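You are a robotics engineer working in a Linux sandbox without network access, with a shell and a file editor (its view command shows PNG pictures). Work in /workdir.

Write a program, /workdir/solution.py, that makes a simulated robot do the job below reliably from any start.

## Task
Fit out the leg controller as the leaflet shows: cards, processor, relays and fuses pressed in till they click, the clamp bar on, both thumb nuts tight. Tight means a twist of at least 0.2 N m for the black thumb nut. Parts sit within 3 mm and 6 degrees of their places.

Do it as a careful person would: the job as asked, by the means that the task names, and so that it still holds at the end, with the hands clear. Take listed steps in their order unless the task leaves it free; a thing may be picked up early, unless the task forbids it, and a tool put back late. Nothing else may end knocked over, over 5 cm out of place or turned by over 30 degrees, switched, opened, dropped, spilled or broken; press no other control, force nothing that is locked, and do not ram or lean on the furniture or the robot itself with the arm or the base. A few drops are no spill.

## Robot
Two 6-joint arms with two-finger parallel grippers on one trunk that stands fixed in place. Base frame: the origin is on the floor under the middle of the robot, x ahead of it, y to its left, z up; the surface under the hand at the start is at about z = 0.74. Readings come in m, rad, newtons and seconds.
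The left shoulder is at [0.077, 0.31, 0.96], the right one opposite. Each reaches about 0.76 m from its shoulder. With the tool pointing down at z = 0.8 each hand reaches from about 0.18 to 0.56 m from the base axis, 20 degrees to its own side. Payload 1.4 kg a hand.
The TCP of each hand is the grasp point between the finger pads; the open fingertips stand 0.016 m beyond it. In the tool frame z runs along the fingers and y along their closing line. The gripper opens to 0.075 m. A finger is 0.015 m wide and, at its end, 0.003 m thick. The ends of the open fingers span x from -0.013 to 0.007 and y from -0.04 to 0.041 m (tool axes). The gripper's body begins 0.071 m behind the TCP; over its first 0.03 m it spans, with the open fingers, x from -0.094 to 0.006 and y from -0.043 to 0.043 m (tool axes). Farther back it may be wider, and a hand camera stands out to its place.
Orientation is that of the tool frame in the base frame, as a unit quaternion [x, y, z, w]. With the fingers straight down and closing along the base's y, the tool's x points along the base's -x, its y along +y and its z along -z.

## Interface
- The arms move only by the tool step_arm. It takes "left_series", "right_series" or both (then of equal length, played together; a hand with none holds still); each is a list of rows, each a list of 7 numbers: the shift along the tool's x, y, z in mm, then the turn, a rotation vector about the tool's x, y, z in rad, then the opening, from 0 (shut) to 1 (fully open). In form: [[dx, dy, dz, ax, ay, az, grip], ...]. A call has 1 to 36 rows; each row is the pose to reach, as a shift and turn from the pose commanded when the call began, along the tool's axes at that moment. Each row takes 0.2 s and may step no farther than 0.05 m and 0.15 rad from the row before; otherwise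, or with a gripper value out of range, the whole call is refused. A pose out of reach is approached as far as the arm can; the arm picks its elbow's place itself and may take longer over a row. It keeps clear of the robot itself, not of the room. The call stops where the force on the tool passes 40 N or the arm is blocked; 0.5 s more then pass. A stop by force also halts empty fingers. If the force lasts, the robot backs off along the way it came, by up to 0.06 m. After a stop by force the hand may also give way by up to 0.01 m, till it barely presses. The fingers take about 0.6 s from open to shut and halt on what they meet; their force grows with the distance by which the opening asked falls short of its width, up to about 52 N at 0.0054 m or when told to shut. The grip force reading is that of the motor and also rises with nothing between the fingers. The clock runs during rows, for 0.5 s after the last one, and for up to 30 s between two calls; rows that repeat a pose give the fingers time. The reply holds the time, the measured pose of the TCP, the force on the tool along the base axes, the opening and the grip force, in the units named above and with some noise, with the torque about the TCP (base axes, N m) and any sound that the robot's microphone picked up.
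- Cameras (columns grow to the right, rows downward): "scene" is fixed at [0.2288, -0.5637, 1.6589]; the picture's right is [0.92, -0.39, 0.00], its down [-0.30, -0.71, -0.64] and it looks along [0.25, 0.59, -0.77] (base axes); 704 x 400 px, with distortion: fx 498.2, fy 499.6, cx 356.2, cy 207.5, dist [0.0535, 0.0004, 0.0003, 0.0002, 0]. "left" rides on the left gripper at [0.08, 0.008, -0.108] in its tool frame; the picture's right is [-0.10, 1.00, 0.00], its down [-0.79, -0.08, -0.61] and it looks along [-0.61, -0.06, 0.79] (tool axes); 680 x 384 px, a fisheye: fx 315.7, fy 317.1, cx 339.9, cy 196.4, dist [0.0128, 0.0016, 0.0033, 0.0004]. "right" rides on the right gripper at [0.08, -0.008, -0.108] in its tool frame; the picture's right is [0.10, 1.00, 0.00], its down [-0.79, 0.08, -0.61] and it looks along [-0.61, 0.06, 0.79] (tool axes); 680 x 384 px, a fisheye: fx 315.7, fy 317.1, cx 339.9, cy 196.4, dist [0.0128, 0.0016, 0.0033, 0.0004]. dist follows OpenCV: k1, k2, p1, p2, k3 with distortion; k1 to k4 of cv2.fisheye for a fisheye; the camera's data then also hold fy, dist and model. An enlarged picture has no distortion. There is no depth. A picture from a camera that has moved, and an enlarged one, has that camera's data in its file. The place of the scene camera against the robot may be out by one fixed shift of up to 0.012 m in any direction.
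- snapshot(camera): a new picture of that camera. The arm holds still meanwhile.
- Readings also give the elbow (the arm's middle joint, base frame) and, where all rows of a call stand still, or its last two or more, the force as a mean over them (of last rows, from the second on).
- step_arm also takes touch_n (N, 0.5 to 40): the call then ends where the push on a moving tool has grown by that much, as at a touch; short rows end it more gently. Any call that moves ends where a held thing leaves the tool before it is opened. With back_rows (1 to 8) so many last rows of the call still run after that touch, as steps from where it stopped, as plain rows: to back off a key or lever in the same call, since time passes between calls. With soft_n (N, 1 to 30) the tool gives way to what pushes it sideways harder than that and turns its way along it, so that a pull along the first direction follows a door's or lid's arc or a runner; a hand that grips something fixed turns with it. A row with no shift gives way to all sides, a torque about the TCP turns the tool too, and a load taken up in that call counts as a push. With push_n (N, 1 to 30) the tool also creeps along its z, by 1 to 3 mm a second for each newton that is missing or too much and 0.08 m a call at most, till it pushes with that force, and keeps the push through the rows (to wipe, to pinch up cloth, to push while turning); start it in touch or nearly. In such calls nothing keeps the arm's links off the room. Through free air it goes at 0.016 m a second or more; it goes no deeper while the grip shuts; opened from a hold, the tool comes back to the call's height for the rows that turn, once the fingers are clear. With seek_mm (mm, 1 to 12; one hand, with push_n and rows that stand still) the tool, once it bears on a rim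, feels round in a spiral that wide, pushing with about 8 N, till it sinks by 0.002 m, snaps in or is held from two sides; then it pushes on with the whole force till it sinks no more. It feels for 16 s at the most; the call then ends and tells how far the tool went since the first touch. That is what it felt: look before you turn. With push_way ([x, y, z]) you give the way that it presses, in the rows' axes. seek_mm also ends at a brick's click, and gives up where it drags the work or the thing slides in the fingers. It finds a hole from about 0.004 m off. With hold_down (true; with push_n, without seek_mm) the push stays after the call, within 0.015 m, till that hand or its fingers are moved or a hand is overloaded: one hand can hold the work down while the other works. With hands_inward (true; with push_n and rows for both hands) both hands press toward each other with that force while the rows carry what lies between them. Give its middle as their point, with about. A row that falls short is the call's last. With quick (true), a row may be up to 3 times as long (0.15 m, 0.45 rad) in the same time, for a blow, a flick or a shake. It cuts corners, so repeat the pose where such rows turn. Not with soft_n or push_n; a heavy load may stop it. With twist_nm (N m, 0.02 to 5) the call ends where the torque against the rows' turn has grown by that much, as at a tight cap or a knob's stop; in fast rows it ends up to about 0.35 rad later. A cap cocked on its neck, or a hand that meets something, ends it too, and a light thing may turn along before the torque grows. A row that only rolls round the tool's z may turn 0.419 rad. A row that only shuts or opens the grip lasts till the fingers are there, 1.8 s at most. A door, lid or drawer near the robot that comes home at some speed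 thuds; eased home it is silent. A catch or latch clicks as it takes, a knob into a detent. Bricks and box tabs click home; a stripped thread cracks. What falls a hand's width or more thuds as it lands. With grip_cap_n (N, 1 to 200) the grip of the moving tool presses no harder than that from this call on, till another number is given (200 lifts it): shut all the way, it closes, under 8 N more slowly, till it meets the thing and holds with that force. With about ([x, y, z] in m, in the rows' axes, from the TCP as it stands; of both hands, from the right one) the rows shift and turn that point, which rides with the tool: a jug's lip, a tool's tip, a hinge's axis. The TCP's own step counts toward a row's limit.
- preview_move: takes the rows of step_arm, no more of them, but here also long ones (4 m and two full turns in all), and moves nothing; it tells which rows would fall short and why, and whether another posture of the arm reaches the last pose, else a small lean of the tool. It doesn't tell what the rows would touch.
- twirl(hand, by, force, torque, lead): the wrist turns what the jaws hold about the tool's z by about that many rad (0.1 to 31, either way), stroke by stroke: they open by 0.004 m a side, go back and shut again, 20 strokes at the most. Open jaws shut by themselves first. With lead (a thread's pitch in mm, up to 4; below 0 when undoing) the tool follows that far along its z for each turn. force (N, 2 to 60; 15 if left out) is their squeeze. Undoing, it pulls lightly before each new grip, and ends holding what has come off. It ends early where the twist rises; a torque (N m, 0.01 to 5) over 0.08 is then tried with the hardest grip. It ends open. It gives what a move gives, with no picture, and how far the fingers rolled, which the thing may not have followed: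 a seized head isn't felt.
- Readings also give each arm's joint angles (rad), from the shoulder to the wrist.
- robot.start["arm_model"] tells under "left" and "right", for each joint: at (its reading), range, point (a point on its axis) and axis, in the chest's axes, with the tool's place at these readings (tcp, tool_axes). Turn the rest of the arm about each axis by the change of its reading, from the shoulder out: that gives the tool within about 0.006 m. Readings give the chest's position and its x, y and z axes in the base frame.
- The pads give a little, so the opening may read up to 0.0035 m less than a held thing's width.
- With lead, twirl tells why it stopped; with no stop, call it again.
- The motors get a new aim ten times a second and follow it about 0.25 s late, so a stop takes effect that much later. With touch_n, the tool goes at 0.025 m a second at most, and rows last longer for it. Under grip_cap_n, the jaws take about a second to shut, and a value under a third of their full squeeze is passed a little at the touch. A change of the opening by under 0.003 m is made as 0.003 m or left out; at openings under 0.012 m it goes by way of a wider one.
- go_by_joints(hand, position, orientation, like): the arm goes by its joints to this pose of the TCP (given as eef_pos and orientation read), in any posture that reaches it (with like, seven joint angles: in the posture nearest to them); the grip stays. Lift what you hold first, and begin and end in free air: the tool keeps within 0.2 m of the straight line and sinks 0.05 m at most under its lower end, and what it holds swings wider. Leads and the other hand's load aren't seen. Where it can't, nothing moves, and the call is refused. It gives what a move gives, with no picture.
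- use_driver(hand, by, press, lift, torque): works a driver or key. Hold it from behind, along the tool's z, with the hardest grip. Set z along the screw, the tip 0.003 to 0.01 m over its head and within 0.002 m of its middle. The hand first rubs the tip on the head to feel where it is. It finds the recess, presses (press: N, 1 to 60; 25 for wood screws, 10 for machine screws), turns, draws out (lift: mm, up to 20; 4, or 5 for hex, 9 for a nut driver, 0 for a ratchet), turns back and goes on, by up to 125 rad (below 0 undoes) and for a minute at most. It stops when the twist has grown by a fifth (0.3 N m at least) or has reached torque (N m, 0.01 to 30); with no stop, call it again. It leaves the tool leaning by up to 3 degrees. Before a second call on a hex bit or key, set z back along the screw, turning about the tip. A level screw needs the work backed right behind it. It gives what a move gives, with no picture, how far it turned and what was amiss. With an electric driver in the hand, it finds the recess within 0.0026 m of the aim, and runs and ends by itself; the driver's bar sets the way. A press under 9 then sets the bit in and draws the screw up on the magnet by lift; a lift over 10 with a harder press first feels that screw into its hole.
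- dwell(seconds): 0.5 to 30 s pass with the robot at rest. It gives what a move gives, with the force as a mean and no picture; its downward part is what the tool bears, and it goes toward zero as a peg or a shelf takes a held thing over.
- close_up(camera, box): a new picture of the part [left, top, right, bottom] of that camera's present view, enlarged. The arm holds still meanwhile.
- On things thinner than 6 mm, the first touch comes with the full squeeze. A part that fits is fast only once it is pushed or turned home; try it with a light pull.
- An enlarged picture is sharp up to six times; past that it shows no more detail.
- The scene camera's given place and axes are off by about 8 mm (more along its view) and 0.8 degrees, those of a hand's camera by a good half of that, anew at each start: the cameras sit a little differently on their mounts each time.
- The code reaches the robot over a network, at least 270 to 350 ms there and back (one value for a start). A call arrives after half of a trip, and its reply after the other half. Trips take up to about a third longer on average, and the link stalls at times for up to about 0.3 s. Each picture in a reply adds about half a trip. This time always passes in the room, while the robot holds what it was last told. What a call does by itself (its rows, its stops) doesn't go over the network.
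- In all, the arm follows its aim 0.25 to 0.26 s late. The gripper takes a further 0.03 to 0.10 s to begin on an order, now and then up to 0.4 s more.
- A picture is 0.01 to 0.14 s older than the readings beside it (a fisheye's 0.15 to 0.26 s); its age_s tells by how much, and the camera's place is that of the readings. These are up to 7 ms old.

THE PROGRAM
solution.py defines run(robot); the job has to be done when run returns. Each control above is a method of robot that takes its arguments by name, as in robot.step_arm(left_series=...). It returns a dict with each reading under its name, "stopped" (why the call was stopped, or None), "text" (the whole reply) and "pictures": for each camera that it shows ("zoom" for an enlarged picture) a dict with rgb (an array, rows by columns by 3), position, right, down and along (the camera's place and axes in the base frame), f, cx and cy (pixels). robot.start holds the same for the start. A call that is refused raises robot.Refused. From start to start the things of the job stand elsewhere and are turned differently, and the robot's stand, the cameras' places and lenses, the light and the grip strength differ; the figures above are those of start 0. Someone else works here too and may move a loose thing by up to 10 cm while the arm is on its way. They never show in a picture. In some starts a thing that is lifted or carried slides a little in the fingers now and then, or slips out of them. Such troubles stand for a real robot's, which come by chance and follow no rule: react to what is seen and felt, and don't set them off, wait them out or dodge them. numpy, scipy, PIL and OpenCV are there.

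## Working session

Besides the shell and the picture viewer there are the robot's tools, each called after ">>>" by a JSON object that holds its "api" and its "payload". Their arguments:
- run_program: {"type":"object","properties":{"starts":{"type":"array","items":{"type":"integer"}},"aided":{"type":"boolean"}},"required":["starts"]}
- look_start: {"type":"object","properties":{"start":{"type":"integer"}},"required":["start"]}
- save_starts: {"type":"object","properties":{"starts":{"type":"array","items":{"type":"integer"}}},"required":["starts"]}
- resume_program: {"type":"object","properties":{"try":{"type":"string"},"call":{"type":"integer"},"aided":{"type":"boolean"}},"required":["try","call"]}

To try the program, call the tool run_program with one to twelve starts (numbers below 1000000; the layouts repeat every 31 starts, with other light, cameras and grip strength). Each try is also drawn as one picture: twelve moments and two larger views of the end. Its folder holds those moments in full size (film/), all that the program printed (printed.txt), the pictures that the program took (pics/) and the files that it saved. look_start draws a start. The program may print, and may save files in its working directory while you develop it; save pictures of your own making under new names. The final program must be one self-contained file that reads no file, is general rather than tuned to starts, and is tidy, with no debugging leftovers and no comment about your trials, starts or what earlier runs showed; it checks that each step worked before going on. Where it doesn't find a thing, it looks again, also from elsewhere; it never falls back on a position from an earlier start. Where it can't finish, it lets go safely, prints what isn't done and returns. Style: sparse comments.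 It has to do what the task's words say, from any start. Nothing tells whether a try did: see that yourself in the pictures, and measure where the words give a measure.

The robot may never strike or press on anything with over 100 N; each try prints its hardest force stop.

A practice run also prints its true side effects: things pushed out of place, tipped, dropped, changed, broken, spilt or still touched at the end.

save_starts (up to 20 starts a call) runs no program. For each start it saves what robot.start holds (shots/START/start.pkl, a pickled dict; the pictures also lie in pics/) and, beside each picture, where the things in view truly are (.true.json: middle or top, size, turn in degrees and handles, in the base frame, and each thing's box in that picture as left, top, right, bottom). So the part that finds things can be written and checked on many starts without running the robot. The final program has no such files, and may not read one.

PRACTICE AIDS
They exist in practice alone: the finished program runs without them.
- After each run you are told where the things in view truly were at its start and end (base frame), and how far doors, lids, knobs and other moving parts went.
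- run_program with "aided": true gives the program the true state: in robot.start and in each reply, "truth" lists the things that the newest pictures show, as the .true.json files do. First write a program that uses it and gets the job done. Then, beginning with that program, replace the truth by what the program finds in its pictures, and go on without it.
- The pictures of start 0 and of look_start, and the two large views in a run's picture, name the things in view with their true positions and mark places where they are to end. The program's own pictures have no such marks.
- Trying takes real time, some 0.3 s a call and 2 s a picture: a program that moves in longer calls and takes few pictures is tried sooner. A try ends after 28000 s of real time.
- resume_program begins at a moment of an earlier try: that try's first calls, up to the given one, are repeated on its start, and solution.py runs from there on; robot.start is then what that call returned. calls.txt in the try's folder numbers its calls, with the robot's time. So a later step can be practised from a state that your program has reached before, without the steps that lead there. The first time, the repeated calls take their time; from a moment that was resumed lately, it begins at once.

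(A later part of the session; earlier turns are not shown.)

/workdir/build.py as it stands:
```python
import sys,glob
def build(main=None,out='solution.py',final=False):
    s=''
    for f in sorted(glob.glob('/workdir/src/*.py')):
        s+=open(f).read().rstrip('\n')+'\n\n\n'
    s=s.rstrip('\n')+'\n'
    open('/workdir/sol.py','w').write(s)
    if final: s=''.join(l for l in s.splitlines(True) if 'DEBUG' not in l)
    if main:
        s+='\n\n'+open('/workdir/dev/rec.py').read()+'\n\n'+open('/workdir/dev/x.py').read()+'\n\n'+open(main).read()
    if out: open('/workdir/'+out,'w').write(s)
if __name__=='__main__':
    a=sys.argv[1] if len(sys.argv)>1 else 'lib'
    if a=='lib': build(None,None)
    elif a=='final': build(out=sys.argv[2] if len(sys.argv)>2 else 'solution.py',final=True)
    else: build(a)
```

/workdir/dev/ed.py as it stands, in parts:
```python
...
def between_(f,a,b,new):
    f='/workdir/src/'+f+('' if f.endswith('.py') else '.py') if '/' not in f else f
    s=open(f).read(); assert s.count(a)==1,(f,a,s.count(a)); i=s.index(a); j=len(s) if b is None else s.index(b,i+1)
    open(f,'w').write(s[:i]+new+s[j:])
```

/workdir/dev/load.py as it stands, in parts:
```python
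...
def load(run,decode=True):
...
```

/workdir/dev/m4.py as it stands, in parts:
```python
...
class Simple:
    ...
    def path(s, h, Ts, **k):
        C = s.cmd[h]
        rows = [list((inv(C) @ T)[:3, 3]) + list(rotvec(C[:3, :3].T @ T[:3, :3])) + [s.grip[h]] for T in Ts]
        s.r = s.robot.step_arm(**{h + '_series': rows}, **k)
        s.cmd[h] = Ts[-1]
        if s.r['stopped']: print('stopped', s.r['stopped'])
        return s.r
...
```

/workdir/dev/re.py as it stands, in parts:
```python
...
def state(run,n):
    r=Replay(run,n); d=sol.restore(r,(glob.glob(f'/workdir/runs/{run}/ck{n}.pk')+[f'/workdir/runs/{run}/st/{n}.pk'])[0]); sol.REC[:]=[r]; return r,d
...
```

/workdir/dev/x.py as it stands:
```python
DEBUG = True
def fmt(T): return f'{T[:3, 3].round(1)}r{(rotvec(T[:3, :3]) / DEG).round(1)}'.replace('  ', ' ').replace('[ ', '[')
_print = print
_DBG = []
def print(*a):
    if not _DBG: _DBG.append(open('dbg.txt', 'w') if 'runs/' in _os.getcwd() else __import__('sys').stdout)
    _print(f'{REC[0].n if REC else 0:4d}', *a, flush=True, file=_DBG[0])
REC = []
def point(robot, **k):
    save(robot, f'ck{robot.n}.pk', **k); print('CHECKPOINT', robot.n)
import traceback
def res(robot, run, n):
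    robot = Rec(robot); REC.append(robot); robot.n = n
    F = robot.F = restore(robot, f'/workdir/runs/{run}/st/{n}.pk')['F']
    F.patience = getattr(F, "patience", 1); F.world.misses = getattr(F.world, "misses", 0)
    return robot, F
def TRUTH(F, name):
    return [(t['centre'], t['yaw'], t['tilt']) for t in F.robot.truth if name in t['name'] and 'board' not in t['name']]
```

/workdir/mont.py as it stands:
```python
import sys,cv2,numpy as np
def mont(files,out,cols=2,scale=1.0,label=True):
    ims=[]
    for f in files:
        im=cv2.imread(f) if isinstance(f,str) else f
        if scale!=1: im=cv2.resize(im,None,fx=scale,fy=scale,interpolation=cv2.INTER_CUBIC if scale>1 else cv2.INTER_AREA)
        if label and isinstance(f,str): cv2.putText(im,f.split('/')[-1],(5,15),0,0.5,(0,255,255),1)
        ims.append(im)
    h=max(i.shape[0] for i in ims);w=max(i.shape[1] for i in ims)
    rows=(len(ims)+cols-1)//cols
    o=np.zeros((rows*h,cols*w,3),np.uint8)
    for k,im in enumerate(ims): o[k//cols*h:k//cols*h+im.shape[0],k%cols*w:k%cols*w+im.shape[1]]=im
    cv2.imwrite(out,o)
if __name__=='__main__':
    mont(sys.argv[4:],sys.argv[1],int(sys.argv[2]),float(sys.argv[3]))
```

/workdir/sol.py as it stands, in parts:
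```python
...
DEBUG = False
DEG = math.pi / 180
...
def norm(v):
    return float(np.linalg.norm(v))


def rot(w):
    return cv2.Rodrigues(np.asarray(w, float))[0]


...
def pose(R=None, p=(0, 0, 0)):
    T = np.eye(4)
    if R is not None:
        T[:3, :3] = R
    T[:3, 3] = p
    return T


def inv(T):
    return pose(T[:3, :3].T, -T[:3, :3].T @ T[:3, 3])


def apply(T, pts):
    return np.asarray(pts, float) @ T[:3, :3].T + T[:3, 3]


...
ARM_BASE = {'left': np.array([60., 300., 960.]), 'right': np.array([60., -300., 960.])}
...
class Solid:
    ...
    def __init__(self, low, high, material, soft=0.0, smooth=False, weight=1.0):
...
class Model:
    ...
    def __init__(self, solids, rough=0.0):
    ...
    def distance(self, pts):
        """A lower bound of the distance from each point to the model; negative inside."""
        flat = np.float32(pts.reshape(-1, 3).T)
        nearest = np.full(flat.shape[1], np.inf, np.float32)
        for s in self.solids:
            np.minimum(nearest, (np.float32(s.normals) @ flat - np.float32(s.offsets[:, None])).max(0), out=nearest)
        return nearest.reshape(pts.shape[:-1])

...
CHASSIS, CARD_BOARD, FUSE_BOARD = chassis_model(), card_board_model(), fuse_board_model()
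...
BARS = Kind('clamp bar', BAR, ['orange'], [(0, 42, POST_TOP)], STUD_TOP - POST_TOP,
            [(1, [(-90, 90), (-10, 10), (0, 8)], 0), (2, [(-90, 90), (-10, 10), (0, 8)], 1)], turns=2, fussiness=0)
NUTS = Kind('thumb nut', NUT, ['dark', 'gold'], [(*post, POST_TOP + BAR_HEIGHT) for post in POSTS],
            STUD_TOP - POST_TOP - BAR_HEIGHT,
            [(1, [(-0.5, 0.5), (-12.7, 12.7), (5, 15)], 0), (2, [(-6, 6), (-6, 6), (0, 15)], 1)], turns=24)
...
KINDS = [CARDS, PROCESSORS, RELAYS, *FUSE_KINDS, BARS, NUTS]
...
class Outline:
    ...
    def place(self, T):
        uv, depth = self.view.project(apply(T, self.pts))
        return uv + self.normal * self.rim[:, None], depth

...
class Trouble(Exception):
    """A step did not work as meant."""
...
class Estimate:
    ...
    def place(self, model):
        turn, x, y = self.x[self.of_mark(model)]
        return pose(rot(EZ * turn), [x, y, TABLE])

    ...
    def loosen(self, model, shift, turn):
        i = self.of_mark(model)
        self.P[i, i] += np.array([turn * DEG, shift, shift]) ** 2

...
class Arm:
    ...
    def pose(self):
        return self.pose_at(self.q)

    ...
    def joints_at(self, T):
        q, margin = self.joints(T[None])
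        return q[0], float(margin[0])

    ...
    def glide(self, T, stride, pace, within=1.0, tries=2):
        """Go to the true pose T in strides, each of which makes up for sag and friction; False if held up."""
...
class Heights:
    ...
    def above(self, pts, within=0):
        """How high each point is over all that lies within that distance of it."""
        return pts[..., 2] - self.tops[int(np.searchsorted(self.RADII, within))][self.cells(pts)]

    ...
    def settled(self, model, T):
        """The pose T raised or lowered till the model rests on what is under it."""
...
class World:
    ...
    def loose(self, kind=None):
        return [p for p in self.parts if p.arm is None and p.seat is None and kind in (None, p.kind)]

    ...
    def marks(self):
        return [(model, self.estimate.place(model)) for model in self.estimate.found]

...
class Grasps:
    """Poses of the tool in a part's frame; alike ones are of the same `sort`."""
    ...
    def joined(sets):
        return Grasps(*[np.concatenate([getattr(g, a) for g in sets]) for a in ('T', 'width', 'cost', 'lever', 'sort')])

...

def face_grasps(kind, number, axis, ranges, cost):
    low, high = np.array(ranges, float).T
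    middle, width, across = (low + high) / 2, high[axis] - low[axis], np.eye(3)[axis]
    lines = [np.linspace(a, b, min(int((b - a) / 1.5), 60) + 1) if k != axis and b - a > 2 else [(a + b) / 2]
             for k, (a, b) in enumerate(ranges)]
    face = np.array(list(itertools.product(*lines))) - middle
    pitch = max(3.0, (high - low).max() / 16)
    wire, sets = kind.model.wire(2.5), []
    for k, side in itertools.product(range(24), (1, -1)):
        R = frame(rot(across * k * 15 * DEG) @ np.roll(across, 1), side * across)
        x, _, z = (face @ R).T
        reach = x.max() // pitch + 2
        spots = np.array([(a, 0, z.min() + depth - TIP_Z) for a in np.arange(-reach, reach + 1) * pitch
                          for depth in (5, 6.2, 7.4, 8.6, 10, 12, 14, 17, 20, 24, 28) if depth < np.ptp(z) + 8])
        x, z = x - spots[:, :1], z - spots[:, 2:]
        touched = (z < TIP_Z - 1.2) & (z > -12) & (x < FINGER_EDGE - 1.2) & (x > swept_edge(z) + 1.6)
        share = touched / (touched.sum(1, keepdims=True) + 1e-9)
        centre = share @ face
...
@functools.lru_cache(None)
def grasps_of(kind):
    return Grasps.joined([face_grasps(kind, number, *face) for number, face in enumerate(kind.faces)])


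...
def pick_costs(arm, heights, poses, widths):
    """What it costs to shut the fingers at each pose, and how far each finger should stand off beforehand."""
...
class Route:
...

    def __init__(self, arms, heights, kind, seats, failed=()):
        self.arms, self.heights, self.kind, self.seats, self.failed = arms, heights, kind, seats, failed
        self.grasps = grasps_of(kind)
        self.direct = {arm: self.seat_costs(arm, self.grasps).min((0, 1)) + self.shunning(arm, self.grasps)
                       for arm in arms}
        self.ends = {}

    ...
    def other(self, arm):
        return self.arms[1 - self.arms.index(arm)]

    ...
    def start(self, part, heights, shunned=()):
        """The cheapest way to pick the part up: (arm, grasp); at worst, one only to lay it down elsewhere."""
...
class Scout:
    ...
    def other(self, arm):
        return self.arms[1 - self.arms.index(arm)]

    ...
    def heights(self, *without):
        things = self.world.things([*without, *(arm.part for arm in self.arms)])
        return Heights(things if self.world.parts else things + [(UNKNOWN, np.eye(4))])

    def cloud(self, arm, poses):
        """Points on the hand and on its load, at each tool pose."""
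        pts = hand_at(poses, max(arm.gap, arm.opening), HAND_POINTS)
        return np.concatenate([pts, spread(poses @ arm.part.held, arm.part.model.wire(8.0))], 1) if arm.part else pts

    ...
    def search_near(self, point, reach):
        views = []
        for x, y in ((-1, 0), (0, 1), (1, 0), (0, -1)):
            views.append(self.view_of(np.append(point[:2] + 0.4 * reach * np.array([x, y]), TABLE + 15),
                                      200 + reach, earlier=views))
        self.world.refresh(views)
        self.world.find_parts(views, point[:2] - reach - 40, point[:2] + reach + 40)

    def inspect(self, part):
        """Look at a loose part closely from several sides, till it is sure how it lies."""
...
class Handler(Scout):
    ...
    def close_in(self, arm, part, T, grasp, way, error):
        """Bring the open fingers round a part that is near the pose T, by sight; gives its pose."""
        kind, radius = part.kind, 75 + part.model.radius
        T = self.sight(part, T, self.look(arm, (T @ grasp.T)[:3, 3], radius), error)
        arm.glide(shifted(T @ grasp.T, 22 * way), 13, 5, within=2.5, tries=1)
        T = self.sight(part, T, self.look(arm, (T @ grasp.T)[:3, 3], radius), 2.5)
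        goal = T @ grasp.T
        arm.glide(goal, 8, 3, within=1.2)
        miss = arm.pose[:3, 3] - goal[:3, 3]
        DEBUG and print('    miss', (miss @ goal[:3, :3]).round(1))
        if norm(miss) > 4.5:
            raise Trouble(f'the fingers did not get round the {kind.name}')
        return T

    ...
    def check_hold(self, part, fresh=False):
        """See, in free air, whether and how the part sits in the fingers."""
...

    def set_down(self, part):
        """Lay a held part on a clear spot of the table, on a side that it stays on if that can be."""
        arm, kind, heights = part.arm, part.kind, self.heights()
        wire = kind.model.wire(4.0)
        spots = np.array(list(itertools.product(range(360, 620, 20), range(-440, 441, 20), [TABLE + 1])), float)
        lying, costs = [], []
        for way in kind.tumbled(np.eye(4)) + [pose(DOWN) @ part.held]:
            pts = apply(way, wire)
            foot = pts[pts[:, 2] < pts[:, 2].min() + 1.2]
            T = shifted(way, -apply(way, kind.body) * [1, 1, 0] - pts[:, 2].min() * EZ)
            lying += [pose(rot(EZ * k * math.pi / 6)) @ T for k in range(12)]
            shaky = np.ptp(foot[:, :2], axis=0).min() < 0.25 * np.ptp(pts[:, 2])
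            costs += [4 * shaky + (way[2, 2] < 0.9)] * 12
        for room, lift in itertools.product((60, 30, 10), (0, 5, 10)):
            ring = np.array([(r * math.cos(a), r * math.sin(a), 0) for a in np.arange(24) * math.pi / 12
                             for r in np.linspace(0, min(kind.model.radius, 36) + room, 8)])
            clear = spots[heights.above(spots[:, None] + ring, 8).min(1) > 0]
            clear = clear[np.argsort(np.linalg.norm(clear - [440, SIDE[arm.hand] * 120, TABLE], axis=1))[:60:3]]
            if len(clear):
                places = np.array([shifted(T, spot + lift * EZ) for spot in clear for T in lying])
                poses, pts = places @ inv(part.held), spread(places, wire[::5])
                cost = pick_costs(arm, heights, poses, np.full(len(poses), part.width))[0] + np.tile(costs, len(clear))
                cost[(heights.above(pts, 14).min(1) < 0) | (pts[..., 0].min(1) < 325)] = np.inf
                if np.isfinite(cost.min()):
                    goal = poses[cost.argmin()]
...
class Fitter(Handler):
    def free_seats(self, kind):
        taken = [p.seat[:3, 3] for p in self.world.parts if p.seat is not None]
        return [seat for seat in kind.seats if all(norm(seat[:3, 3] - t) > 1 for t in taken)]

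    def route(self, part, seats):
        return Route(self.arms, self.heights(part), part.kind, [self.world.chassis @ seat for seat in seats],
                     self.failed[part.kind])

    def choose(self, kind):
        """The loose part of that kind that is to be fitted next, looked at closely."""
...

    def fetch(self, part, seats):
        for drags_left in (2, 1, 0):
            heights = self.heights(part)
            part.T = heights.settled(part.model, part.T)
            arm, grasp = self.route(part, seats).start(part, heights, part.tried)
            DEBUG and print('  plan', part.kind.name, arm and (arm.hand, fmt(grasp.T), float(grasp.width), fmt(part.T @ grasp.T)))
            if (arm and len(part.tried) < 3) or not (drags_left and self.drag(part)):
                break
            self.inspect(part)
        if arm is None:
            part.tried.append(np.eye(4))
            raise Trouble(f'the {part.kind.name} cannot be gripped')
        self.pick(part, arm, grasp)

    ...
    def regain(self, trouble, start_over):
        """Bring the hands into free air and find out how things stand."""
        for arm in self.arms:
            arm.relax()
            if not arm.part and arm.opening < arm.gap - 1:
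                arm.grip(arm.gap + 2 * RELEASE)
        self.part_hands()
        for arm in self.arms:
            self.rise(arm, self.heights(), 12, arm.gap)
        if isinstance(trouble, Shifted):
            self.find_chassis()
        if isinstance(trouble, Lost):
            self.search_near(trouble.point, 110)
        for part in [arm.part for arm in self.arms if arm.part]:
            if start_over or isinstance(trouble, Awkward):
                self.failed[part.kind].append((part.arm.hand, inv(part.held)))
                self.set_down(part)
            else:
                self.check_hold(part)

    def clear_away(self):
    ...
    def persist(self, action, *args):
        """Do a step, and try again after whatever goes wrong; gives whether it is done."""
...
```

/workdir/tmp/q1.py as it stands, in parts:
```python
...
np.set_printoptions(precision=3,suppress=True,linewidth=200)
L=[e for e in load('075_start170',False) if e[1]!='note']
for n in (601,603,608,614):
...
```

View /workdir/tmp/a.png

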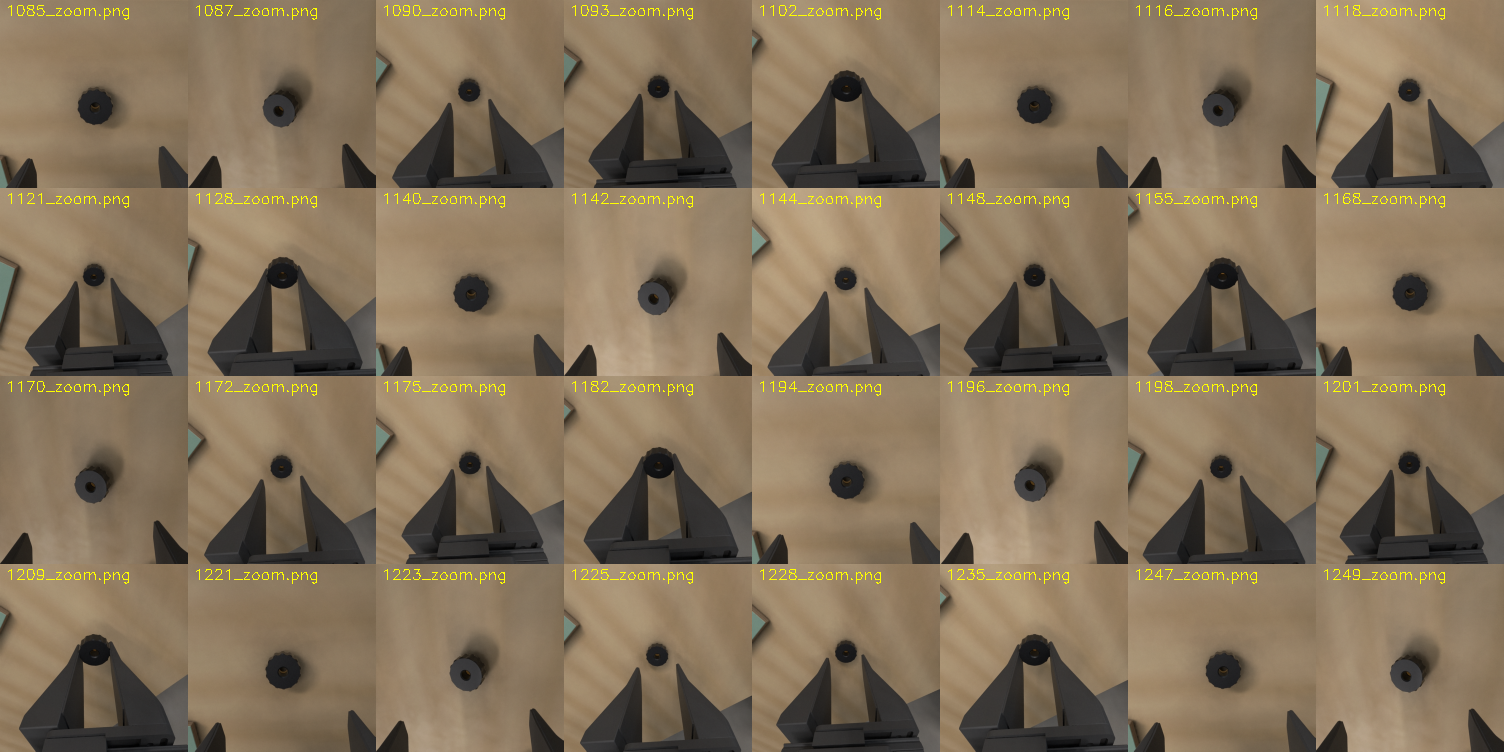

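```bash
cd /workdir && cat src/50_world.py | sed -n 1,175p; cat dev/ed.py
```

```text
# ---------------------------------------------------------------- what lies where

BENCH = (290, -660), (810, 680)
MARK_COLOURS = {CHASSIS: ('pcb', PCB_TOP), CARD_BOARD: ('mat', 11), FUSE_BOARD: ('mat', 11)}
LOOKALIKES = {'green': ('green',), 'red': ('red', 'orange'), 'orange': ('orange', 'red', 'brass'),
              'yellow': ('yellow', 'brass'), 'dark': MATERIALS}
WHITE = 200.0
VIEW_PLAY = 0.7


class Part:
    def __init__(self, kind, fit, score):
        self.kind, self.model, self.T = kind, kind.model, fit.T
        self.score, self.support = score, fit.quality * fit.seen
        self.arm = self.held = self.width = self.seat = None
        self.doubt, self.tried = 1.0, []

    @property
    def pose(self):
        if self.arm:
            return self.arm.pose @ self.held
        return self.T

    @property
    def centre(self):
        return apply(self.pose, self.model.centre)


class World:
    def __init__(self):
        self.estimate = Estimate()
        self.parts = []
        self.fixtures = []
        self.misses = 0    # views in a row that did not show the chassis in its known place

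    @property
    def chassis(self):
        return self.estimate.place(CHASSIS)

    def over_chassis(self, point):
        return bool(np.all(np.abs(apply(inv(self.chassis), point)[:2]) < [120, 75]))

    def loose(self, kind=None):
        return [p for p in self.parts if p.arm is None and p.seat is None and kind in (None, p.kind)]

    def missing(self, kind):
        return len(kind.seats) - sum(p.kind is kind for p in self.parts)

    def marks(self):
        return [(model, self.estimate.place(model)) for model in self.estimate.found]

    def things(self, without=(), near=None, reach=70):
        """(model, pose) of all things but those named, or of those near a point."""
        out = [(model, T) for model, T in self.marks() + self.fixtures if model not in without]
        out += [(p.model, p.pose if p.seat is None else self.chassis @ p.seat) for p in self.parts if p not in without]
        return [(m, T) for m, T in out if near is None or norm(apply(T, m.centre) - near) < m.radius + reach]

    def find_mark(self, model, view):
        """Search one view for the chassis or a board that is not known yet."""
        colour, height = MARK_COLOURS[model]
        ground = Ground(view, *BENCH, TABLE + height, 4.0)
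        for other, T in self.marks():
            ground.open *= 1 - ground.cover(other, T, 8)
        if ground.mask(colour).sum() * 16 < 9000:
            return False
        starts = flat_guesses(model, colour, [ground], TABLE, 4)
        if not starts:
            return False
        held = stiffness(4, 20) if model is CHASSIS else stiffness([0.5, 0.5, 4], [12, 12, 2])
        starts = [shifted(T, d) for T in starts for d in ([0, 0, 0], [9, 0, 0], [-9, 0, 0], [0, 9, 0], [0, -9, 0])]
        fit = best_fit(model, starts, [view], error=12, held=held, count=400)
        if fit.quality < 0.45 or fit.seen < 120 or overlap(model, fit.T, colour, view)[0] < 0.55:
            return False
        if model is not CHASSIS:
            twin = FUSE_BOARD if model is CARD_BOARD else CARD_BOARD
            if fit_pose(twin, fit.T, [view], error=2, held=held, count=400).quality > fit.quality - 0.08:
                return False
        self.estimate.add(model, fit.T)
        view.arm.correct(model, fit, view)
        view.arm.settled = True
        return True

    def find_leaflet(self, views):
        grounds = [Ground(view, *BENCH, TABLE, 6.0) for view in views]
        for ground in grounds:
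            for model, T in self.marks():
                ground.open *= 1 - ground.cover(model, T, 8)
        fits = [fit_pose(LEAFLET, T, views, self.marks(), 30, stiffness([1, 1, 8], [25, 25, 2]), play=2)
                for T in flat_guesses(LEAFLET_FOOT, 'white', grounds, TABLE, 3)]
        fits = sorted((fit for fit in fits if fit.quality > 0.4), key=lambda fit: -fit.quality * fit.seen)
        self.fixtures = [(LEAFLET, fit.T) for fit in fits[:1]]

    def take_bearings(self, view):
        """Correct the estimate by the marks in a new view."""
        arm = view.arm
        if not arm.settled:
            if CHASSIS in self.estimate.found:
                self.recover(view)
            else:
                self.find_mark(CHASSIS, view)
            if not arm.settled:
                return
            self.white_balance(view)
        for model, T in self.marks():
            if view.inside(view.project(apply(T, model.wire(12.0)))[0]).mean() > 0.15:
                fit = arm.locate(model, view, self.things([model], apply(T, model.centre), 140))
                if model is CHASSIS and fit.seen > 100:
                    self.misses = (self.misses + (fit.quality < 0.22)) * (fit.quality < 0.38)

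    def review(self, views):
        """Put earlier views right by what is known now."""
        for view in views:
            self.estimate.moved(view.arm.hand, np.ones(6))
            view.T = view.arm.pose_at(view.q) @ view.arm.mount
            self.take_bearings(view)
            self.estimate.moved(view.arm.hand, np.ones(6))

    def recover(self, view):
        """Find the chassis again where its place, or the arm's, is far out."""
        known, held = self.chassis, stiffness(4, 20)
        riders = [p for p in self.parts if not p.arm and self.over_chassis(p.centre)]
        others = self.things([CHASSIS, *riders])
        ground = Ground(view, known[:2, 3] - 260, known[:2, 3] + 260, TABLE + PCB_TOP, 4.0)
        starts = [T for T in flat_guesses(CHASSIS, 'pcb', [ground], TABLE, 4) if angle(T[:3, :3], known[:3, :3]) < 1]
        starts = [shifted(T, d) for T in starts + [known]
                  for d in ([0, 0, 0], [9, 0, 0], [-9, 0, 0], [0, 9, 0], [0, -9, 0])]
        fit = best_fit(CHASSIS, starts, [view], others, error=12, held=held, count=400)
        if riders:
            others += [(p.model, fit.T @ (inv(known) @ p.T if p.seat is None else p.seat)) for p in riders]
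            fit = fit_pose(CHASSIS, fit.T, [view], others, 3, held, 400)
        DEBUG and print('      recover', round(fit.quality, 2), round(fit.seen), fmt(inv(known) @ fit.T))
        if fit.quality < 0.45 or fit.seen < 100:
            return False
        if view.arm.settled:
            move = inv(known) @ fit.T
            self.estimate.loosen(CHASSIS, 2 * norm(move[:2, 3]), 2 * abs(yaw_of(move)) / DEG)
        view.arm.correct(CHASSIS, fit, view)
        view.arm.settled = True
        for part in riders:
            part.T = self.chassis @ inv(known) @ part.T
        return True

    def white_balance(self, view):
        spots = np.array([(x + a, y + b, z) for x, y, z in CARD_SEATS for a in (-4, 4) for b in range(-20, 21, 4)])
        uv = view.project(apply(self.chassis, spots))[0]
        uv = uv[view.inside(uv, 2) & (view.cast(self.marks(), uv)[1] == MAT['white'])]
        if len(uv) > 15:
            white = np.median(view.sample(uv[None])[0], axis=0) / view.gain
            view.arm.gain = np.clip(WHITE / white, 0.75, 1.8)
            view.balance(view.arm.gain)

    def score(self, kind, fit, others):
        """How well a fitted pose agrees with the pictures' edges and colours, and with resting on something."""
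        shares, areas = np.array([overlap(kind.model, fit.T, kind.colours[0], v, others) for v in fit.views]).T
        return fit.quality * float(shares @ areas / (areas.sum() + 20)) * self.rests(kind, fit.T, others)

    def rests(self, kind, T, others):
        if T[2, 3] > TABLE + 110 or any(p.arm and norm(p.centre - T[:3, 3]) < 60 for p in self.parts):
            return 1.0
        pts = kind.model.wire(3.0)
        world = apply(T, pts)
        gaps = np.min([world[:, 2] - TABLE] + [m.distance(apply(inv(S), world)) for m, S in others], axis=0)
        sunk = -min(gaps[pts[:, 2] >= 0].min(), (world[:, 2] - TABLE).min())
        return float(step(sunk, 9, 2.5) * step(gaps.min(), 12, 3)) * 0.7 + 0.3

    def best_views(self, point, views, others, count=3):
        """Up to `count` views that show a point large, unhidden and from different sides."""
        rated = []
        ring = np.array([[0, 0, 8], [12, 0, 6], [-12, 0, 6], [0, 12, 6], [0, -12, 6]])
        for view in views:
            uv, depth = view.project(point + ring)
            shown = view.inside(uv, 3) & (view.cast(others, uv)[0] > depth - 15)
            if shown.mean() > 0.5:
                rated.append((shown.mean() ** 2 * view.f / depth[0], unit(view.T[:3, 3] - point), view))
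        out = []
def sub(f,a,b):
    f='/workdir/src/'+f+('' if f.endswith('.py') else '.py') if '/' not in f else f
    s=open(f).read(); assert s.count(a)==1,(f,a,s.count(a)); open(f,'w').write(s.replace(a,b))
def between_(f,a,b,new):
    f='/workdir/src/'+f+('' if f.endswith('.py') else '.py') if '/' not in f else f
    s=open(f).read(); assert s.count(a)==1,(f,a,s.count(a)); i=s.index(a); j=len(s) if b is None else s.index(b,i+1)
    open(f,'w').write(s[:i]+new+s[j:])
```

```bash
cd /workdir && cat > tmp/q2.py <<'E'
from dev.re import *
import time,inspect
np.set_printoptions(precision=2,suppress=True,linewidth=200)
r,d=state('075_start170',603); F=d['F']; a=F.arms[1]
r0,d0=state('075_start170',601); F0=d0['F']
src=inspect.getsource(sol.face_grasps).replace('k * 15 * DEG','(k * 15 + OFF[0]) * DEG')
sol.OFF=[0]; exec(src,sol.__dict__)
kind=[k for k in KINDS if k.name=='yellow fuse'][0]
part=F.world.loose(kind)[0]; H=F.heights(part); print(fmt(part.T), fmt(F.world.estimate.place(FUSE_BOARD)))
for off in (0,2.5,5,7.5,10,12.5):
    sol.OFF[0]=off; t=time.time()
    G=Grasps.joined([sol.face_grasps(kind,n,*f) for n,f in enumerate(kind.faces)])
    P=part.T@G.T; c=pick_costs(F0.arms[1],H,P,G.width)[0]; tot=c+G.cost
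    print(off,len(G),round(time.time()-t,1))
    for i in np.argsort(tot)[:3]:
        if np.isfinite(tot[i]): print('   ',round(c[i],1),round(G.cost[i],1),G.width[i],fmt(P[i]),F0.arms[1].joints_at(P[i])[0][2].round(2))
E
python3 -m tmp.q2; sed -n 1,110p src/45_space.py
```

```text
[652. -311.8 745.1]r[-123.2  8.2 122. ] [526.8 -337.5 740. ]r[-0.  -0. -90.7]
0 11208 0.4
    9.0 1.7 28.8 [642.8 -310.6 760.7]r[11.2 149.1 -2. ] 0.63
    9.7 1.6 28.8 [643.8 -310.7 758.9]r[11.2 149.1 -2. ] 0.61
2.5 11292 0.4
    4.4 1.8 28.8 [647.2 -311.2 758.4]r[11. 146.6 -2.2] 0.73
    4.6 1.6 28.8 [643. -310.6 759.3]r[11. 146.6 -2.2] 0.79
    7.0 2.0 28.8 [642. -310.5 760.9]r[11. 146.6 -2.2] 0.8
5 11194 0.4
    2.8 2.1 28.8 [646.4 -311.1 758.8]r[10.9 144.1 -2.4] 0.88
    6.7 1.7 28.8 [642.3 -310.5 759.5]r[10.9 144.1 -2.4] 0.93
7.5 11168 0.4
    3.2 2.1 28.8 [645.6 -311.  759.2]r[10.7 141.6 -2.6] 0.99
10 11194 0.4
12.5 11292 0.4
# ---------------------------------------------------------------- room to move

def hand_points():
    """Points on the fingers' ends and on the rest of the hand; the last column is the finger (-1, 1) or 0."""
    zs, swept, thick = np.array(FINGER[::-1]).T
    ends, rest = [], []
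    for z in (16, 13, 10, 6, 2, -3, -9, -15, -22, -30, -38, -46, -56):
        edge, out = np.interp(z, zs, swept), np.interp(z, zs, thick)
        across = np.linspace(edge, FINGER_EDGE, int((FINGER_EDGE - edge) / (4 if z > 0 else 8 if z > -25 else 14)) + 2)
        (ends if z > -25 else rest).extend((x, s * y, z, s) for x in across for y in (0, out) for s in (-1, 1))
    rest += [(x, y, z, 0) for x in np.linspace(-94, 6, 8) for y in np.linspace(-48, 48, 8) for z in (-66, -80)
             if z == -66 or x in (-94, 6) or abs(y) == 48]
    rest += [(-44 + 32 * math.cos(a), 32 * math.sin(a), z, 0) for a in np.arange(8) * math.pi / 4
             for z in range(-95, -215, -22)]
    rest += [(x, y, z, 0) for x in (64, 80, 98) for y in (-22, 0, 22) for z in (-92, -112, -132)]
    rest += [(x, y, -130, 0) for x in (0, 16, 32, 48) for y in (-14, 14)]
    return np.array(ends), np.array(rest)


FINGER_POINTS, BODY_POINTS = hand_points()
HAND_POINTS = np.vstack([FINGER_POINTS[::3], BODY_POINTS])
TIP_POINTS = FINGER_POINTS[FINGER_POINTS[:, 2] == TIP_Z]
FOREARM_ROOM = 175.0


def hand_at(poses, gaps, points):
    sideways = np.reshape(gaps, (-1, 1, 1)) / 2 * points[None, :, 3:] * poses[:, None, :3, 1]
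    return spread(poses, points[:, :3]) + sideways


def swept_edge(z):
    return np.minimum(0.92 * z - 20.2, 1.85 * z + 13.5)


def hand_distance(pts, gap, spare=0.0):
    """How far points in the tool's frame are from the fingers, which may open by `spare` a side, and from the rest."""
    x, y, z = pts[..., 0], np.abs(pts[..., 1]), pts[..., 2]
    most = functools.partial(functools.reduce, np.maximum)
    out = y - gap / 2
    thick = np.minimum(np.maximum(5.55 - 0.183 * z, 3.5 - 0.41 * z), 22.8)
    finger = most([z - TIP_Z, x - FINGER_EDGE, 0.73 * (swept_edge(z) - x), pad_relief(z) - out,
                   0.95 * (out - thick - spare), -56 - z])
    palm = most([np.abs(x + 44) - 50, y - np.maximum(48, gap / 2 + 23), np.abs(z + 67) - 13])
    wrist = most([np.hypot(x + 44, y) - 32, np.abs(z + 150) - 70])
    camera = most([np.abs(x - 80) - 18, y - 22, np.abs(z + 113) - 21])
    stalk = most([np.abs(x - 21) - 41, y - 14, np.abs(z + 130) - 16])
    return finger, functools.reduce(np.minimum, [palm, wrist, camera, stalk])


def hands_apart(A, gap_a, B, gaps_b, spare=4.0):
    """The play between a hand at A and each of the hands at B; their bodies count as larger than they are."""
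    gaps_b = np.broadcast_to(gaps_b, len(B))
    play = np.full(len(B), -1.0)
    i = np.arange(len(B))
    to_a = np.float32(inv(A) @ B)
    for points, margin in ((BODY_POINTS[::5], 7), (FINGER_POINTS, 0), (BODY_POINTS, 7)):
        found = np.full(len(i), np.inf)
        for poses, gap, other in ((to_a[i], gaps_b[i], gap_a), (np.linalg.inv(to_a[i]), gap_a, gaps_b[i, None])):
            outer = np.abs(points[:, 1]) > 0
            wide = np.float32(points + np.outer(outer * points[:, 3] * spare, [0, 1, 0, 0]))
            finger, body = hand_distance(hand_at(poses, np.float32(gap), wide), np.float32(other), spare)
            found = np.minimum(found, np.minimum(finger - margin / 2, body - 7).min(1, initial=np.inf))
        play[i] = np.where(play[i] < 0, found, np.minimum(play[i], found))
        i = i[found > 0]
    return play


def arm_links(hand, qs):
    """Points along the forearm and the wrist, for each set of joint angles."""
    base, shoulder, elbow, wrist = qs.T[:4, :, None]
    radial = np.cos(base) * EX + np.sin(base) * EY
    pts = [ARM_BASE[hand] + SHOULDER * radial]
    for length, a, n in ((UPPER, shoulder, 1), (FORE, shoulder + elbow - ELBOW_BEND, 5),
                         (WRIST, shoulder + elbow + wrist, 2)):
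        pts += list(np.linspace(pts[-1], pts[-1] + length * (radial * np.sin(a) + EZ * np.cos(a)), n + 1)[1:])
    return np.stack(pts[1:], 1)


def nearness(a, b):
    return np.linalg.norm(a[:, :, None] - b[:, None], axis=3).min((1, 2))


def arms_apart(links, hands, other_links, other_hands):
    """The play between two forearms, and between each of them and the other's hand; all are given as points."""
    plays = [nearness(links, other_links) - FOREARM_ROOM]
    for arm, hand in ((links, other_hands), (other_links, hands)):
        plays += [nearness(arm[:, :6], hand) - 100, nearness(arm[:, 6:], hand) - 50]
    return np.min(plays, axis=0)


class Heights:
    """For every spot of the table, the top of whatever lies within each of several distances."""
    CORNER, SIZE = np.array([150, -780]), np.array([750, 1560])
    RADII = np.array([0, 1, 2, 3, 5, 8, 14])

    def __init__(self, things):
        top = np.full(self.SIZE, TABLE, np.float32)
        for model, T in things:
            wire = apply(T, model.wire(1.0))
            (x0, y0), (x1, y1) = np.floor(wire[:, :2].min(0)), np.ceil(wire[:, :2].max(0))
            spots = np.stack(np.meshgrid(np.arange(x0, x1), np.arange(y0, y1), [TABLE]), -1).reshape(-1, 3)
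            eye = np.array([(x0 + x1) / 2, (y0 + y1) / 2, TABLE + 20000])
            depth = model.cast(apply(inv(T), eye), (spots - eye) @ T[:3, :3] / 20000)[0]
            spots[:, 2] = np.maximum(eye[2] - depth, TABLE)
            pts = np.vstack([wire, spots])
            np.maximum.at(top.reshape(-1), self.cells(pts), np.float32(pts[:, 2]))
        self.tops = [top.reshape(-1)]
        for r in range(1, self.RADII[-1] + 1):
            top = cv2.dilate(top, cv2.getStructuringElement(cv2.MORPH_CROSS if r % 2 else cv2.MORPH_RECT, (3, 3)))
            if r in self.RADII:
```

```bash
cd /workdir && cat dev/load.py; ls -d runs/06[7-9]* runs/07[0-5]* | sed 's/_.*//' | uniq -c; cat > tmp/q3.py <<'E'
from dev.load import *
import glob,os,re
for d in sorted(glob.glob('/workdir/runs/06[789]_*')+glob.glob('/workdir/runs/07[235]_*')):
    if not os.path.exists(d+'/log.pk'): continue
    run=os.path.basename(d); low={}
    try: L=load(run,False)
    except Exception as e: print(run,e); continue
    for e in L:
        if e[1]=='step_arm':
            for h in ('left','right'):
                if h+'_series' in e[2] and e[3][h+'_joint angles'][3]<0.55: low[e[0]]=e[3][h+'_joint angles'][3]
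    out=[]
    for line in open(d+'/dbg.txt'):
        w=line.split()
        if len(w)>1 and w[0].isdigit() and int(w[0]) in low and w[1] in('miss','landed','TROUBLE','stroke'): out.append((int(w[0]),low[int(w[0])],' '.join(w[1:])[:32]))
    if out: print(run,out[:6])
E
time python3 -m tmp.q3
```

```text
import pickle,cv2,numpy as np,sys
sys.path.insert(0,'/workdir')
from mont import mont
np.set_printoptions(precision=2, suppress=True, linewidth=170)
def load(run,decode=True):
    out=[];f=open(f'/workdir/runs/{run}/log.pk','rb')
    while True:
        try: n,name,k,r=pickle.load(f)
        except Exception: break
        if decode:
          for p in r.get('pictures',{}).values():
            if 'png' in p: p['rgb']=cv2.imdecode(p['png'],1)[...,::-1].copy()
        out.append((n,name,k,r))
    return out
def rgb(p):
    if 'rgb' not in p: p['rgb']=cv2.imdecode(p['png'],1)[...,::-1].copy()
    return p['rgb']
def lab(im,t):
    im=np.ascontiguousarray(im[...,::-1]).copy(); cv2.putText(im,str(t),(5,18),0,0.6,(0,255,255),2); return im
def partviews(run):
    out=[];nm=None
    for n,name,k,r in load(run,False):
        if name=='note': nm=k
        elif name=='close_up' and nm: out.append((nm,n,r['pictures']['zoom'],r.get('truth')))
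    return out
     12 runs/067
     12 runs/068
      1 runs/069
      1 runs/070
      1 runs/071
     12 runs/072
     12 runs/073
     12 runs/074
      2 runs/075
072_start382 [(618, 0.473, 'TROUBLE Trouble the left arm was')]
075_start170 [(611, 0.307, 'miss [22. -2.3 2.9]'), (611, 0.307, 'TROUBLE Trouble the fingers did ')]
real	0m3.767s
user	0m1.087s
sys	0m0.686s
```

```bash
cd /workdir && cat > dev/e1.py <<'E'
from dev.ed import *
sub('55_grasps','def face_grasps(kind, number, axis, ranges, cost):','def face_grasps(kind, twist, number, axis, ranges, cost):')
sub('55_grasps','rot(across * k * 15 * DEG)','rot(across * (k * 15 + twist) * DEG)')
sub('55_grasps','''def grasps_of(kind):
    return Grasps.joined([face_grasps(kind, number, *face) for number, face in enumerate(kind.faces)])
''','''def grasps_of(kind, fine=False):
    return Grasps.joined([face_grasps(kind, twist, number, *face) for number, face in enumerate(kind.faces)
                          for twist in ((0, -5, 5) if fine else (0,))])
''')
sub('55_grasps','def __init__(self, arms, heights, kind, seats, failed=()):','def __init__(self, arms, heights, kind, seats, failed, fine):')
sub('55_grasps','self.grasps = grasps_of(kind)\n','self.grasps = grasps_of(kind, fine)\n')
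sub('70_job','def route(self, part, seats):','def route(self, part, seats, fine=False):')
sub('70_job','self.failed[part.kind])\n\n    def choose','self.failed[part.kind], fine)\n\n    def choose')
between_('70_job','    def fetch(self, part, seats):','            DEBUG and print(\'  plan\'','''    def plan_pick(self, part, seats):
        """The arm and grasp to pick a part up with, from a finer choice of grasps if it is hard to get at."""
        heights = self.heights(part)
        part.T = heights.settled(part.model, part.T)
        for fine in (False, True):
            arm, grasp = self.route(part, seats, fine).start(part, heights, part.tried)
            DEBUG and arm and print('  pick cost', fine, pick_costs(arm, heights, part.T @ grasp.T[None], grasp.width[None])[0].round(1))
            if arm and pick_costs(arm, heights, part.T @ grasp.T[None], grasp.width[None])[0][0] < 5:
                break
        return arm, grasp

    def fetch(self, part, seats):
        for drags_left in (2, 1, 0):
            arm, grasp = self.plan_pick(part, seats)
''')
sub('65_hands','''        goal = T @ grasp.T
        arm.glide(goal, 8, 3, within=1.2)
''','''        goal = T @ grasp.T
        if arm.joints_at(goal)[0][2] < 0.45:
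            raise Trouble(f'the arm would have to stretch too far for the {kind.name}')
        arm.glide(goal, 8, 3, within=1.2)
''')
sub('65_hands','''    def set_down(self, part):
        """Lay a held part on a clear spot of the table, on a side that it stays on if that can be."""
''','''    def set_down(self, part, for_other=False):
        """Lay a held part on a clear spot of the table, if need be within the other hand's reach.

        If that can be, it is laid on a side that it stays on.
        """
''')
sub('65_hands','''        for room, lift in itertools.product((60, 30, 10), (0, 5, 10)):
''','''        shared = spots[np.linalg.norm((spots - ARM_BASE[self.other(arm).hand])[:, :2], axis=1) < 520]
        for choice, room, lift in itertools.product([shared] * for_other + [spots], (60, 30, 10), (0, 5, 10)):
''')
sub('65_hands','clear = spots[heights.above(spots[:, None] + ring, 8).min(1) > 0]','clear = choice[heights.above(choice[:, None] + ring, 8).min(1) > 0]')
sub('70_job','''        """Bring the hands into free air and find out how things stand."""
''','''        """Bring the hands into free air and find out how things stand."""
        world, hands = self.world, np.vstack([self.cloud(arm, arm.pose[None])[0] for arm in self.arms])
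        touched = [(board, T) for board, T in world.marks()
                   if board is not CHASSIS and board.distance(apply(inv(T), hands)).min() < 2]
        for board, _ in touched:
            DEBUG and print('    touched', fmt(_))
            world.estimate.loosen(board, 15, 5)
''')
sub('70_job','''                self.set_down(part)
            else:
                self.check_hold(part)
''','''                direct = self.route(part, self.free_seats(part.kind)).direct
                self.set_down(part, bool(direct[self.other(part.arm)].min() + 3 < direct[part.arm].min()))
            else:
                self.check_hold(part)
        for _, T in touched:
            self.search_near(T[:3, 3], 130)
''')
E
python3 -m dev.e1 && python3 build.py && cat > tmp/q4.py <<'E'
from dev.re import *
import time
r,d=state('075_start170',603); F=d['F']; r0,d0=state('075_start170',601); F0=d0['F']
for k in KINDS:
    t=time.time(); G=grasps_of(k,True); print(k.name,len(grasps_of(k)),len(G),len(k.symmetries),round(time.time()-t,1))
kind=[k for k in KINDS if k.name=='yellow fuse'][0]
part=F0.world.loose(kind)[0]; part.T=F.world.loose(kind)[0].T
t=time.time(); arm,g=F0.plan_pick(part,F0.free_seats(kind)); print(time.time()-t,arm.hand,fmt(part.T@g.T),arm.joints_at(part.T@g.T))
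r,d=state('075_start178',881); F=d['F']
for kind in (NUTS,):
  part=F.world.loose(kind)[0]; H=F.heights(part)
  for fine in (False,True):
    t=time.time(); arm,g=F.route(part,F.free_seats(kind),fine).start(part,H,[]); print(time.time()-t,arm.hand,fmt(part.T@g.T))
import resource; print(resource.getrusage(resource.RUSAGE_SELF).ru_maxrss/1e3,'MB')
r,d=state('075_start178',598); F=d['F']
for kind in (BARS,):
  part=F.world.loose(kind)[0]; H=F.heights(part)
  for fine in (False,True):
    t=time.time(); arm,g=F.route(part,F.free_seats(kind),fine).start(part,H,[]); print(time.time()-t,arm.hand,fmt(part.T@g.T))
print(resource.getrusage(resource.RUSAGE_SELF).ru_maxrss/1e3,'MB')
E
ls runs/075_start178/st | sed 's/.pk//' | sort -n | awk '$1>585 && $1<610 || $1>875 && $1<915' | tr '\n' ' '; python3 -m tmp.q4
```

```text
593 595 597 600 607 609 877 879 881 883 886 895 909 911 914 motor card 5777 18081 1 3.9
processor 6648 20667 1 3.8
relay 15276 45892 2 1.8
red fuse 11208 33596 2 1.3
orange fuse 11208 33596 2 1.3
green fuse 11208 33596 2 1.4
yellow fuse 11208 33596 2 1.3
clamp bar 4052 12032 2 1.9
thumb nut 4046 12204 24 0.7
 601   cost 23.7
 601   pick cost False [9.]
 601   cost 104.9
 601   pick cost True [2.8]
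2.3752644062042236 right [646.4 -311.1 758.8]r[10.9 144.1 -2.4] (array([-0.  ,  1.22,  0.88,  0.52, -0.03,  0.08]), 0.29235537049925353)
 881   cost 102.6
1.6540570259094238 left [640.3 312.7 759.8]r[2.4 146.  1.1]
 881   cost 102.6
3.7334985733032227 left [640.3 312.7 759.8]r[2.4 146.  1.1]
776.772 MBTraceback (most recent call last):
  File "<frozen runpy>", line 203, in _run_module_as_main
  File "<frozen runpy>", line 88, in _run_code
  File "/workdir/tmp/q4.py", line 15, in <module>
    r,d=state('075_start178',598); F=d['F']
        ~~~~~^^^^^^^^^^^^^^^^^^^^
  File "/workdir/dev/re.py", line 15, in state
    r=Replay(run,n); d=sol.restore(r,(glob.glob(f'/workdir/runs/{run}/ck{n}.pk')+[f'/workdir/runs/{run}/st/{n}.pk'])[0]); sol.REC[:]=[r]; return r,d
                       ~~~~~~~~~~~^^^^^^^^^^^^^^^^^^^^^^^^^^^^^^^^^^^^^^^^^^^^^^^^^^^^^^^^^^^^^^^^^^^^^^^^^^^^^^^^^^^^^^
  File "<string>", line 53, in restore
FileNotFoundError: [Errno 2] No such file or directory: '/workdir/runs/075_start178/st/598.pk'
```

```bash
cd /workdir && cat > dev/e1.py <<'E'
from dev.ed import *
between_('70_job','        for fine in (False, True):','    def fetch(self','''        plans = [(np.inf, None, None)]
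        for fine in (False, True):
            arm, grasp = self.route(part, seats, fine).start(part, heights, part.tried)
            if arm:
                plans.insert(0, (pick_costs(arm, heights, part.T @ grasp.T[None], grasp.width[None])[0][0], arm, grasp))
                DEBUG and print('  pick cost', fine, round(plans[0][0], 1))
            if plans[0][0] < 5:
                break
        return min(plans, key=lambda plan: plan[0])[1:]

''')
E
python3 -m dev.e1 && python3 build.py && cat > tmp/q4.py <<'E'
from dev.re import *
import time,tracemalloc
def T(F,kind):
  part=F.world.loose(kind)[0]; H=F.heights(part)
  for fine in (False,True):
    tracemalloc.start(); t=time.time(); arm,g=F.route(part,F.free_seats(kind),fine).start(part,H,[]); print(kind.name,fine,round(time.time()-t,1),arm and (arm.hand,fmt(part.T@g.T)),tracemalloc.get_traced_memory()[1]/1e6,'MB'); tracemalloc.stop()
r,d=state('075_start178',881); T(d['F'],NUTS)
r,d=state('075_start178',648); T(d['F'],NUTS)
r,d=state('075_start178',597); T(d['F'],BARS)
import glob
n=sorted(int(f.split('/')[-1][:-3]) for f in glob.glob('runs/075_start178/st/*'))
r,d=state('075_start178',[k for k in n if k>72][0])
for k in KINDS[:4]: T(d['F'],k)
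r,d=state('075_start178',895); F=d['F']; part=F.arms[0].part
direct=F.route(part,F.free_seats(NUTS)).direct; print([direct[a].min() for a in F.arms])
class Stop(Exception): pass
def go(arm,T,*a): print('lay at',fmt(T)); raise Stop
F.go=go; F.park=lambda a:None
for dx in (0,-6,-30,-45):
  F.world.estimate.x[37]+=dx
  for fo in (False,True):
    try: F.set_down(part,fo)
    except Stop: pass
  F.world.estimate.x[37]-=dx
E
python3 -m tmp.q4
```

```text
 881   cost 102.6
thumb nut False 2.7 ('left', '[640.3 312.7 759.8]r[2.4 146.  1.1]') 159.269459 MB
 881   cost 102.6
thumb nut True 5.7 ('left', '[640.3 312.7 759.8]r[2.4 146.  1.1]') 413.044683 MB
 648   cost 2.7
thumb nut False 1.6 ('left', '[585.7 270.6 771.8]r[67.8 130.2 -18. ]') 159.353824 MB
 648   cost 2.7
thumb nut True 5.4 ('left', '[585.7 270.6 771.8]r[67.8 130.2 -18. ]') 413.377285 MB
 597   cost 5.5
clamp bar False 1.2 ('left', '[534.1 282.1 778.4]r[110.8 -110.6  29.6]') 68.430011 MB
 597   cost 4.7
clamp bar True 3.0 ('left', '[534.1 277.7 776.3]r[113.9 -113.6  25.2]') 92.408906 MB
  73   cost 4.1
motor card False 1.8 ('left', '[454.1 257.3 802.7]r[-0.3 135.2  0.2]') 68.431213 MB
  73   cost 3.4
motor card True 5.4 ('left', '[446. 257.3 789.8]r[-0.3 145.2  0.2]') 107.01459 MB
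  73   cost 0.9
processor False 1.6 ('right', '[510.7 -235.8 782.2]r[-118.9 119.5  15.2]') 68.431189 MB
  73   cost 0.7
processor True 4.9 ('right', '[510.7 -234.5 782. ]r[-121.7 122.3  10.2]') 120.761698 MB
  73   cost 5.0
relay False 1.7 ('right', '[448. -386.3 780.6]r[-0.8 134.7  0.5]') 112.462776 MB
  73   cost 4.5
relay True 5.0 ('right', '[454.7 -386.2 779.9]r[-0.8 129.7  0.5]') 280.004622 MB
  73   cost 7.1
red fuse False 1.0 ('right', '[423.4 -306.1 769.3]r[53.3 142.1 -14. ]') 68.431133 MB
  73   cost 6.7
red fuse True 2.7 ('right', '[423.7 -306.3 769.4]r[56.7 151.2 -9.7]') 141.252439 MB
[np.float64(9.038493489505795), np.float64(1.2225653452965113)]
lay at [358.2 60. 806. ]r[0. 150. -0.]
lay at [358.2 60. 806. ]r[0. 150. -0.]
lay at [358.2 420. 806. ]r[0. 150. -0.]
lay at [358.2 120. 806. ]r[0. 150. -0.]
lay at [358.2 420. 806. ]r[0. 150. -0.]
lay at [358.2 120. 806. ]r[0. 150. -0.]
lay at [358.2 420. 806. ]r[0. 150. -0.]
lay at [358.2 120. 806. ]r[0. 150. -0.]
```

```bash
cd /workdir && cat > dev/e1.py <<'E'
from dev.ed import *
sub('70_job','''                self.set_down(part, bool(direct[self.other(part.arm)].min() + 3 < direct[part.arm].min()))
''','''                self.set_down(part, start_over or direct[self.other(part.arm)].min() + 3 < direct[part.arm].min())
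''')
sub('65_hands','itertools.product([shared] * for_other + [spots], (60, 30, 10), (0, 5, 10))','itertools.product((shared, spots) if for_other else [spots], (60, 30, 10), (0, 5, 10))')
sub('65_hands','for choice, room, lift in itertools.product((shared, spots) if for_other else [spots], (60, 30, 10), (0, 5, 10)):','choices = [shared, spots] if for_other else [spots]\n        for choice, room, lift in itertools.product(choices, (60, 30, 10), (0, 5, 10)):')
E
python3 -m dev.e1; cat > dev/t1.py <<'E'
def run(robot):
    robot, F = res(robot, '075_start170', 598)
    kind = [k for k in KINDS if k.name == 'yellow fuse'][0]
    print('RESULT', F.persist(F.fit, kind))
    F.persist(F.clear_away)
E
python3 build.py dev/t1.py
```

```text
(no output)
```

>>> {"api": "resume_program", "payload": {"try": "075_start170", "call": 598}}

```text
start 170: the program ran to its end; ended at 1482 s after 89 calls; force stops 0; side effects: none; picture: runs/076_start170/film.png
truly, at the start (base frame, m): leg controller chassis middle [0.494, -0.058, 0.785], turned -152.0 degrees; orange clamp bar middle [0.543, 0.228, 0.763], turned -91.0 degrees; purple motor card middle [0.48, 0.311, 0.775], turned -91.0 degrees; purple motor card middle [0.478, 0.255, 0.775], turned -91.0 degrees; purple motor card middle [0.477, 0.199, 0.775], turned -91.0 degrees; purple motor card middle [0.442, 0.094, 0.752], turned -116.0 degrees; yellow blade fuse middle [0.648, -0.302, 0.744], turned -8.0 degrees; green blade fuse middle [0.466, -0.28, 0.755], turned -13.0 degrees; orange blade fuse middle [0.604, -0.437, 0.755], turned -45.0 degrees; red blade fuse middle [0.525, -0.318, 0.755], turned -85.0 degrees; blue power relay middle [0.555, -0.501, 0.757], turned -92.0 degrees;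 blue power relay middle [0.467, -0.444, 0.762], turned -58.0 degrees; red processor module middle [0.555, -0.258, 0.764], turned -90.0 degrees; black thumb nut middle [0.458, 0.349, 0.758], turned -66.0 degrees; black thumb nut middle [0.597, 0.134, 0.758], turned -37.0 degrees; motor card board middle [0.535, 0.229, 0.753], turned -91.0 degrees
truly, at the end (base frame, m): leg controller chassis middle [0.494, -0.058, 0.785], turned -152.0 degrees; orange clamp bar middle [0.544, 0.228, 0.763], turned -91.0 degrees; purple motor card middle [0.496, -0.104, 0.787], turned -152.0 degrees; purple motor card middle [0.527, -0.087, 0.787], turned -152.0 degrees; purple motor card middle [0.464, -0.121, 0.787], turned -152.0 degrees; purple motor card middle [0.559, -0.07, 0.788], turned -152.0 degrees; yellow blade fuse middle [0.565, 0.025, 0.78], turned -152.0 degrees; green blade fuse middle [0.542, 0.012, 0.78], turned -152.0 degrees; orange blade fuse middle [0.52, 0.0, 0.78], turned -152.0 degrees; red blade fuse middle [0.497, -0.012, 0.78], turned -152.0 degrees; blue power relay middle [0.387, -0.072, 0.781], turned 28.0 degrees; blue power relay middle [0.421, -0.053, 0.781], turned -152.0 degrees; red processor module middle [0.46, -0.033, 0.776], turned -152.0 degrees; black thumb nut middle [0.458, 0.349, 0.758], turned -66.0 degrees; black thumb nut middle [0.597, 0.134, 0.758], turned -37.0 degrees; fuse and relay board middle [0.53, -0.33, 0.753], turned -90.0 degrees
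```

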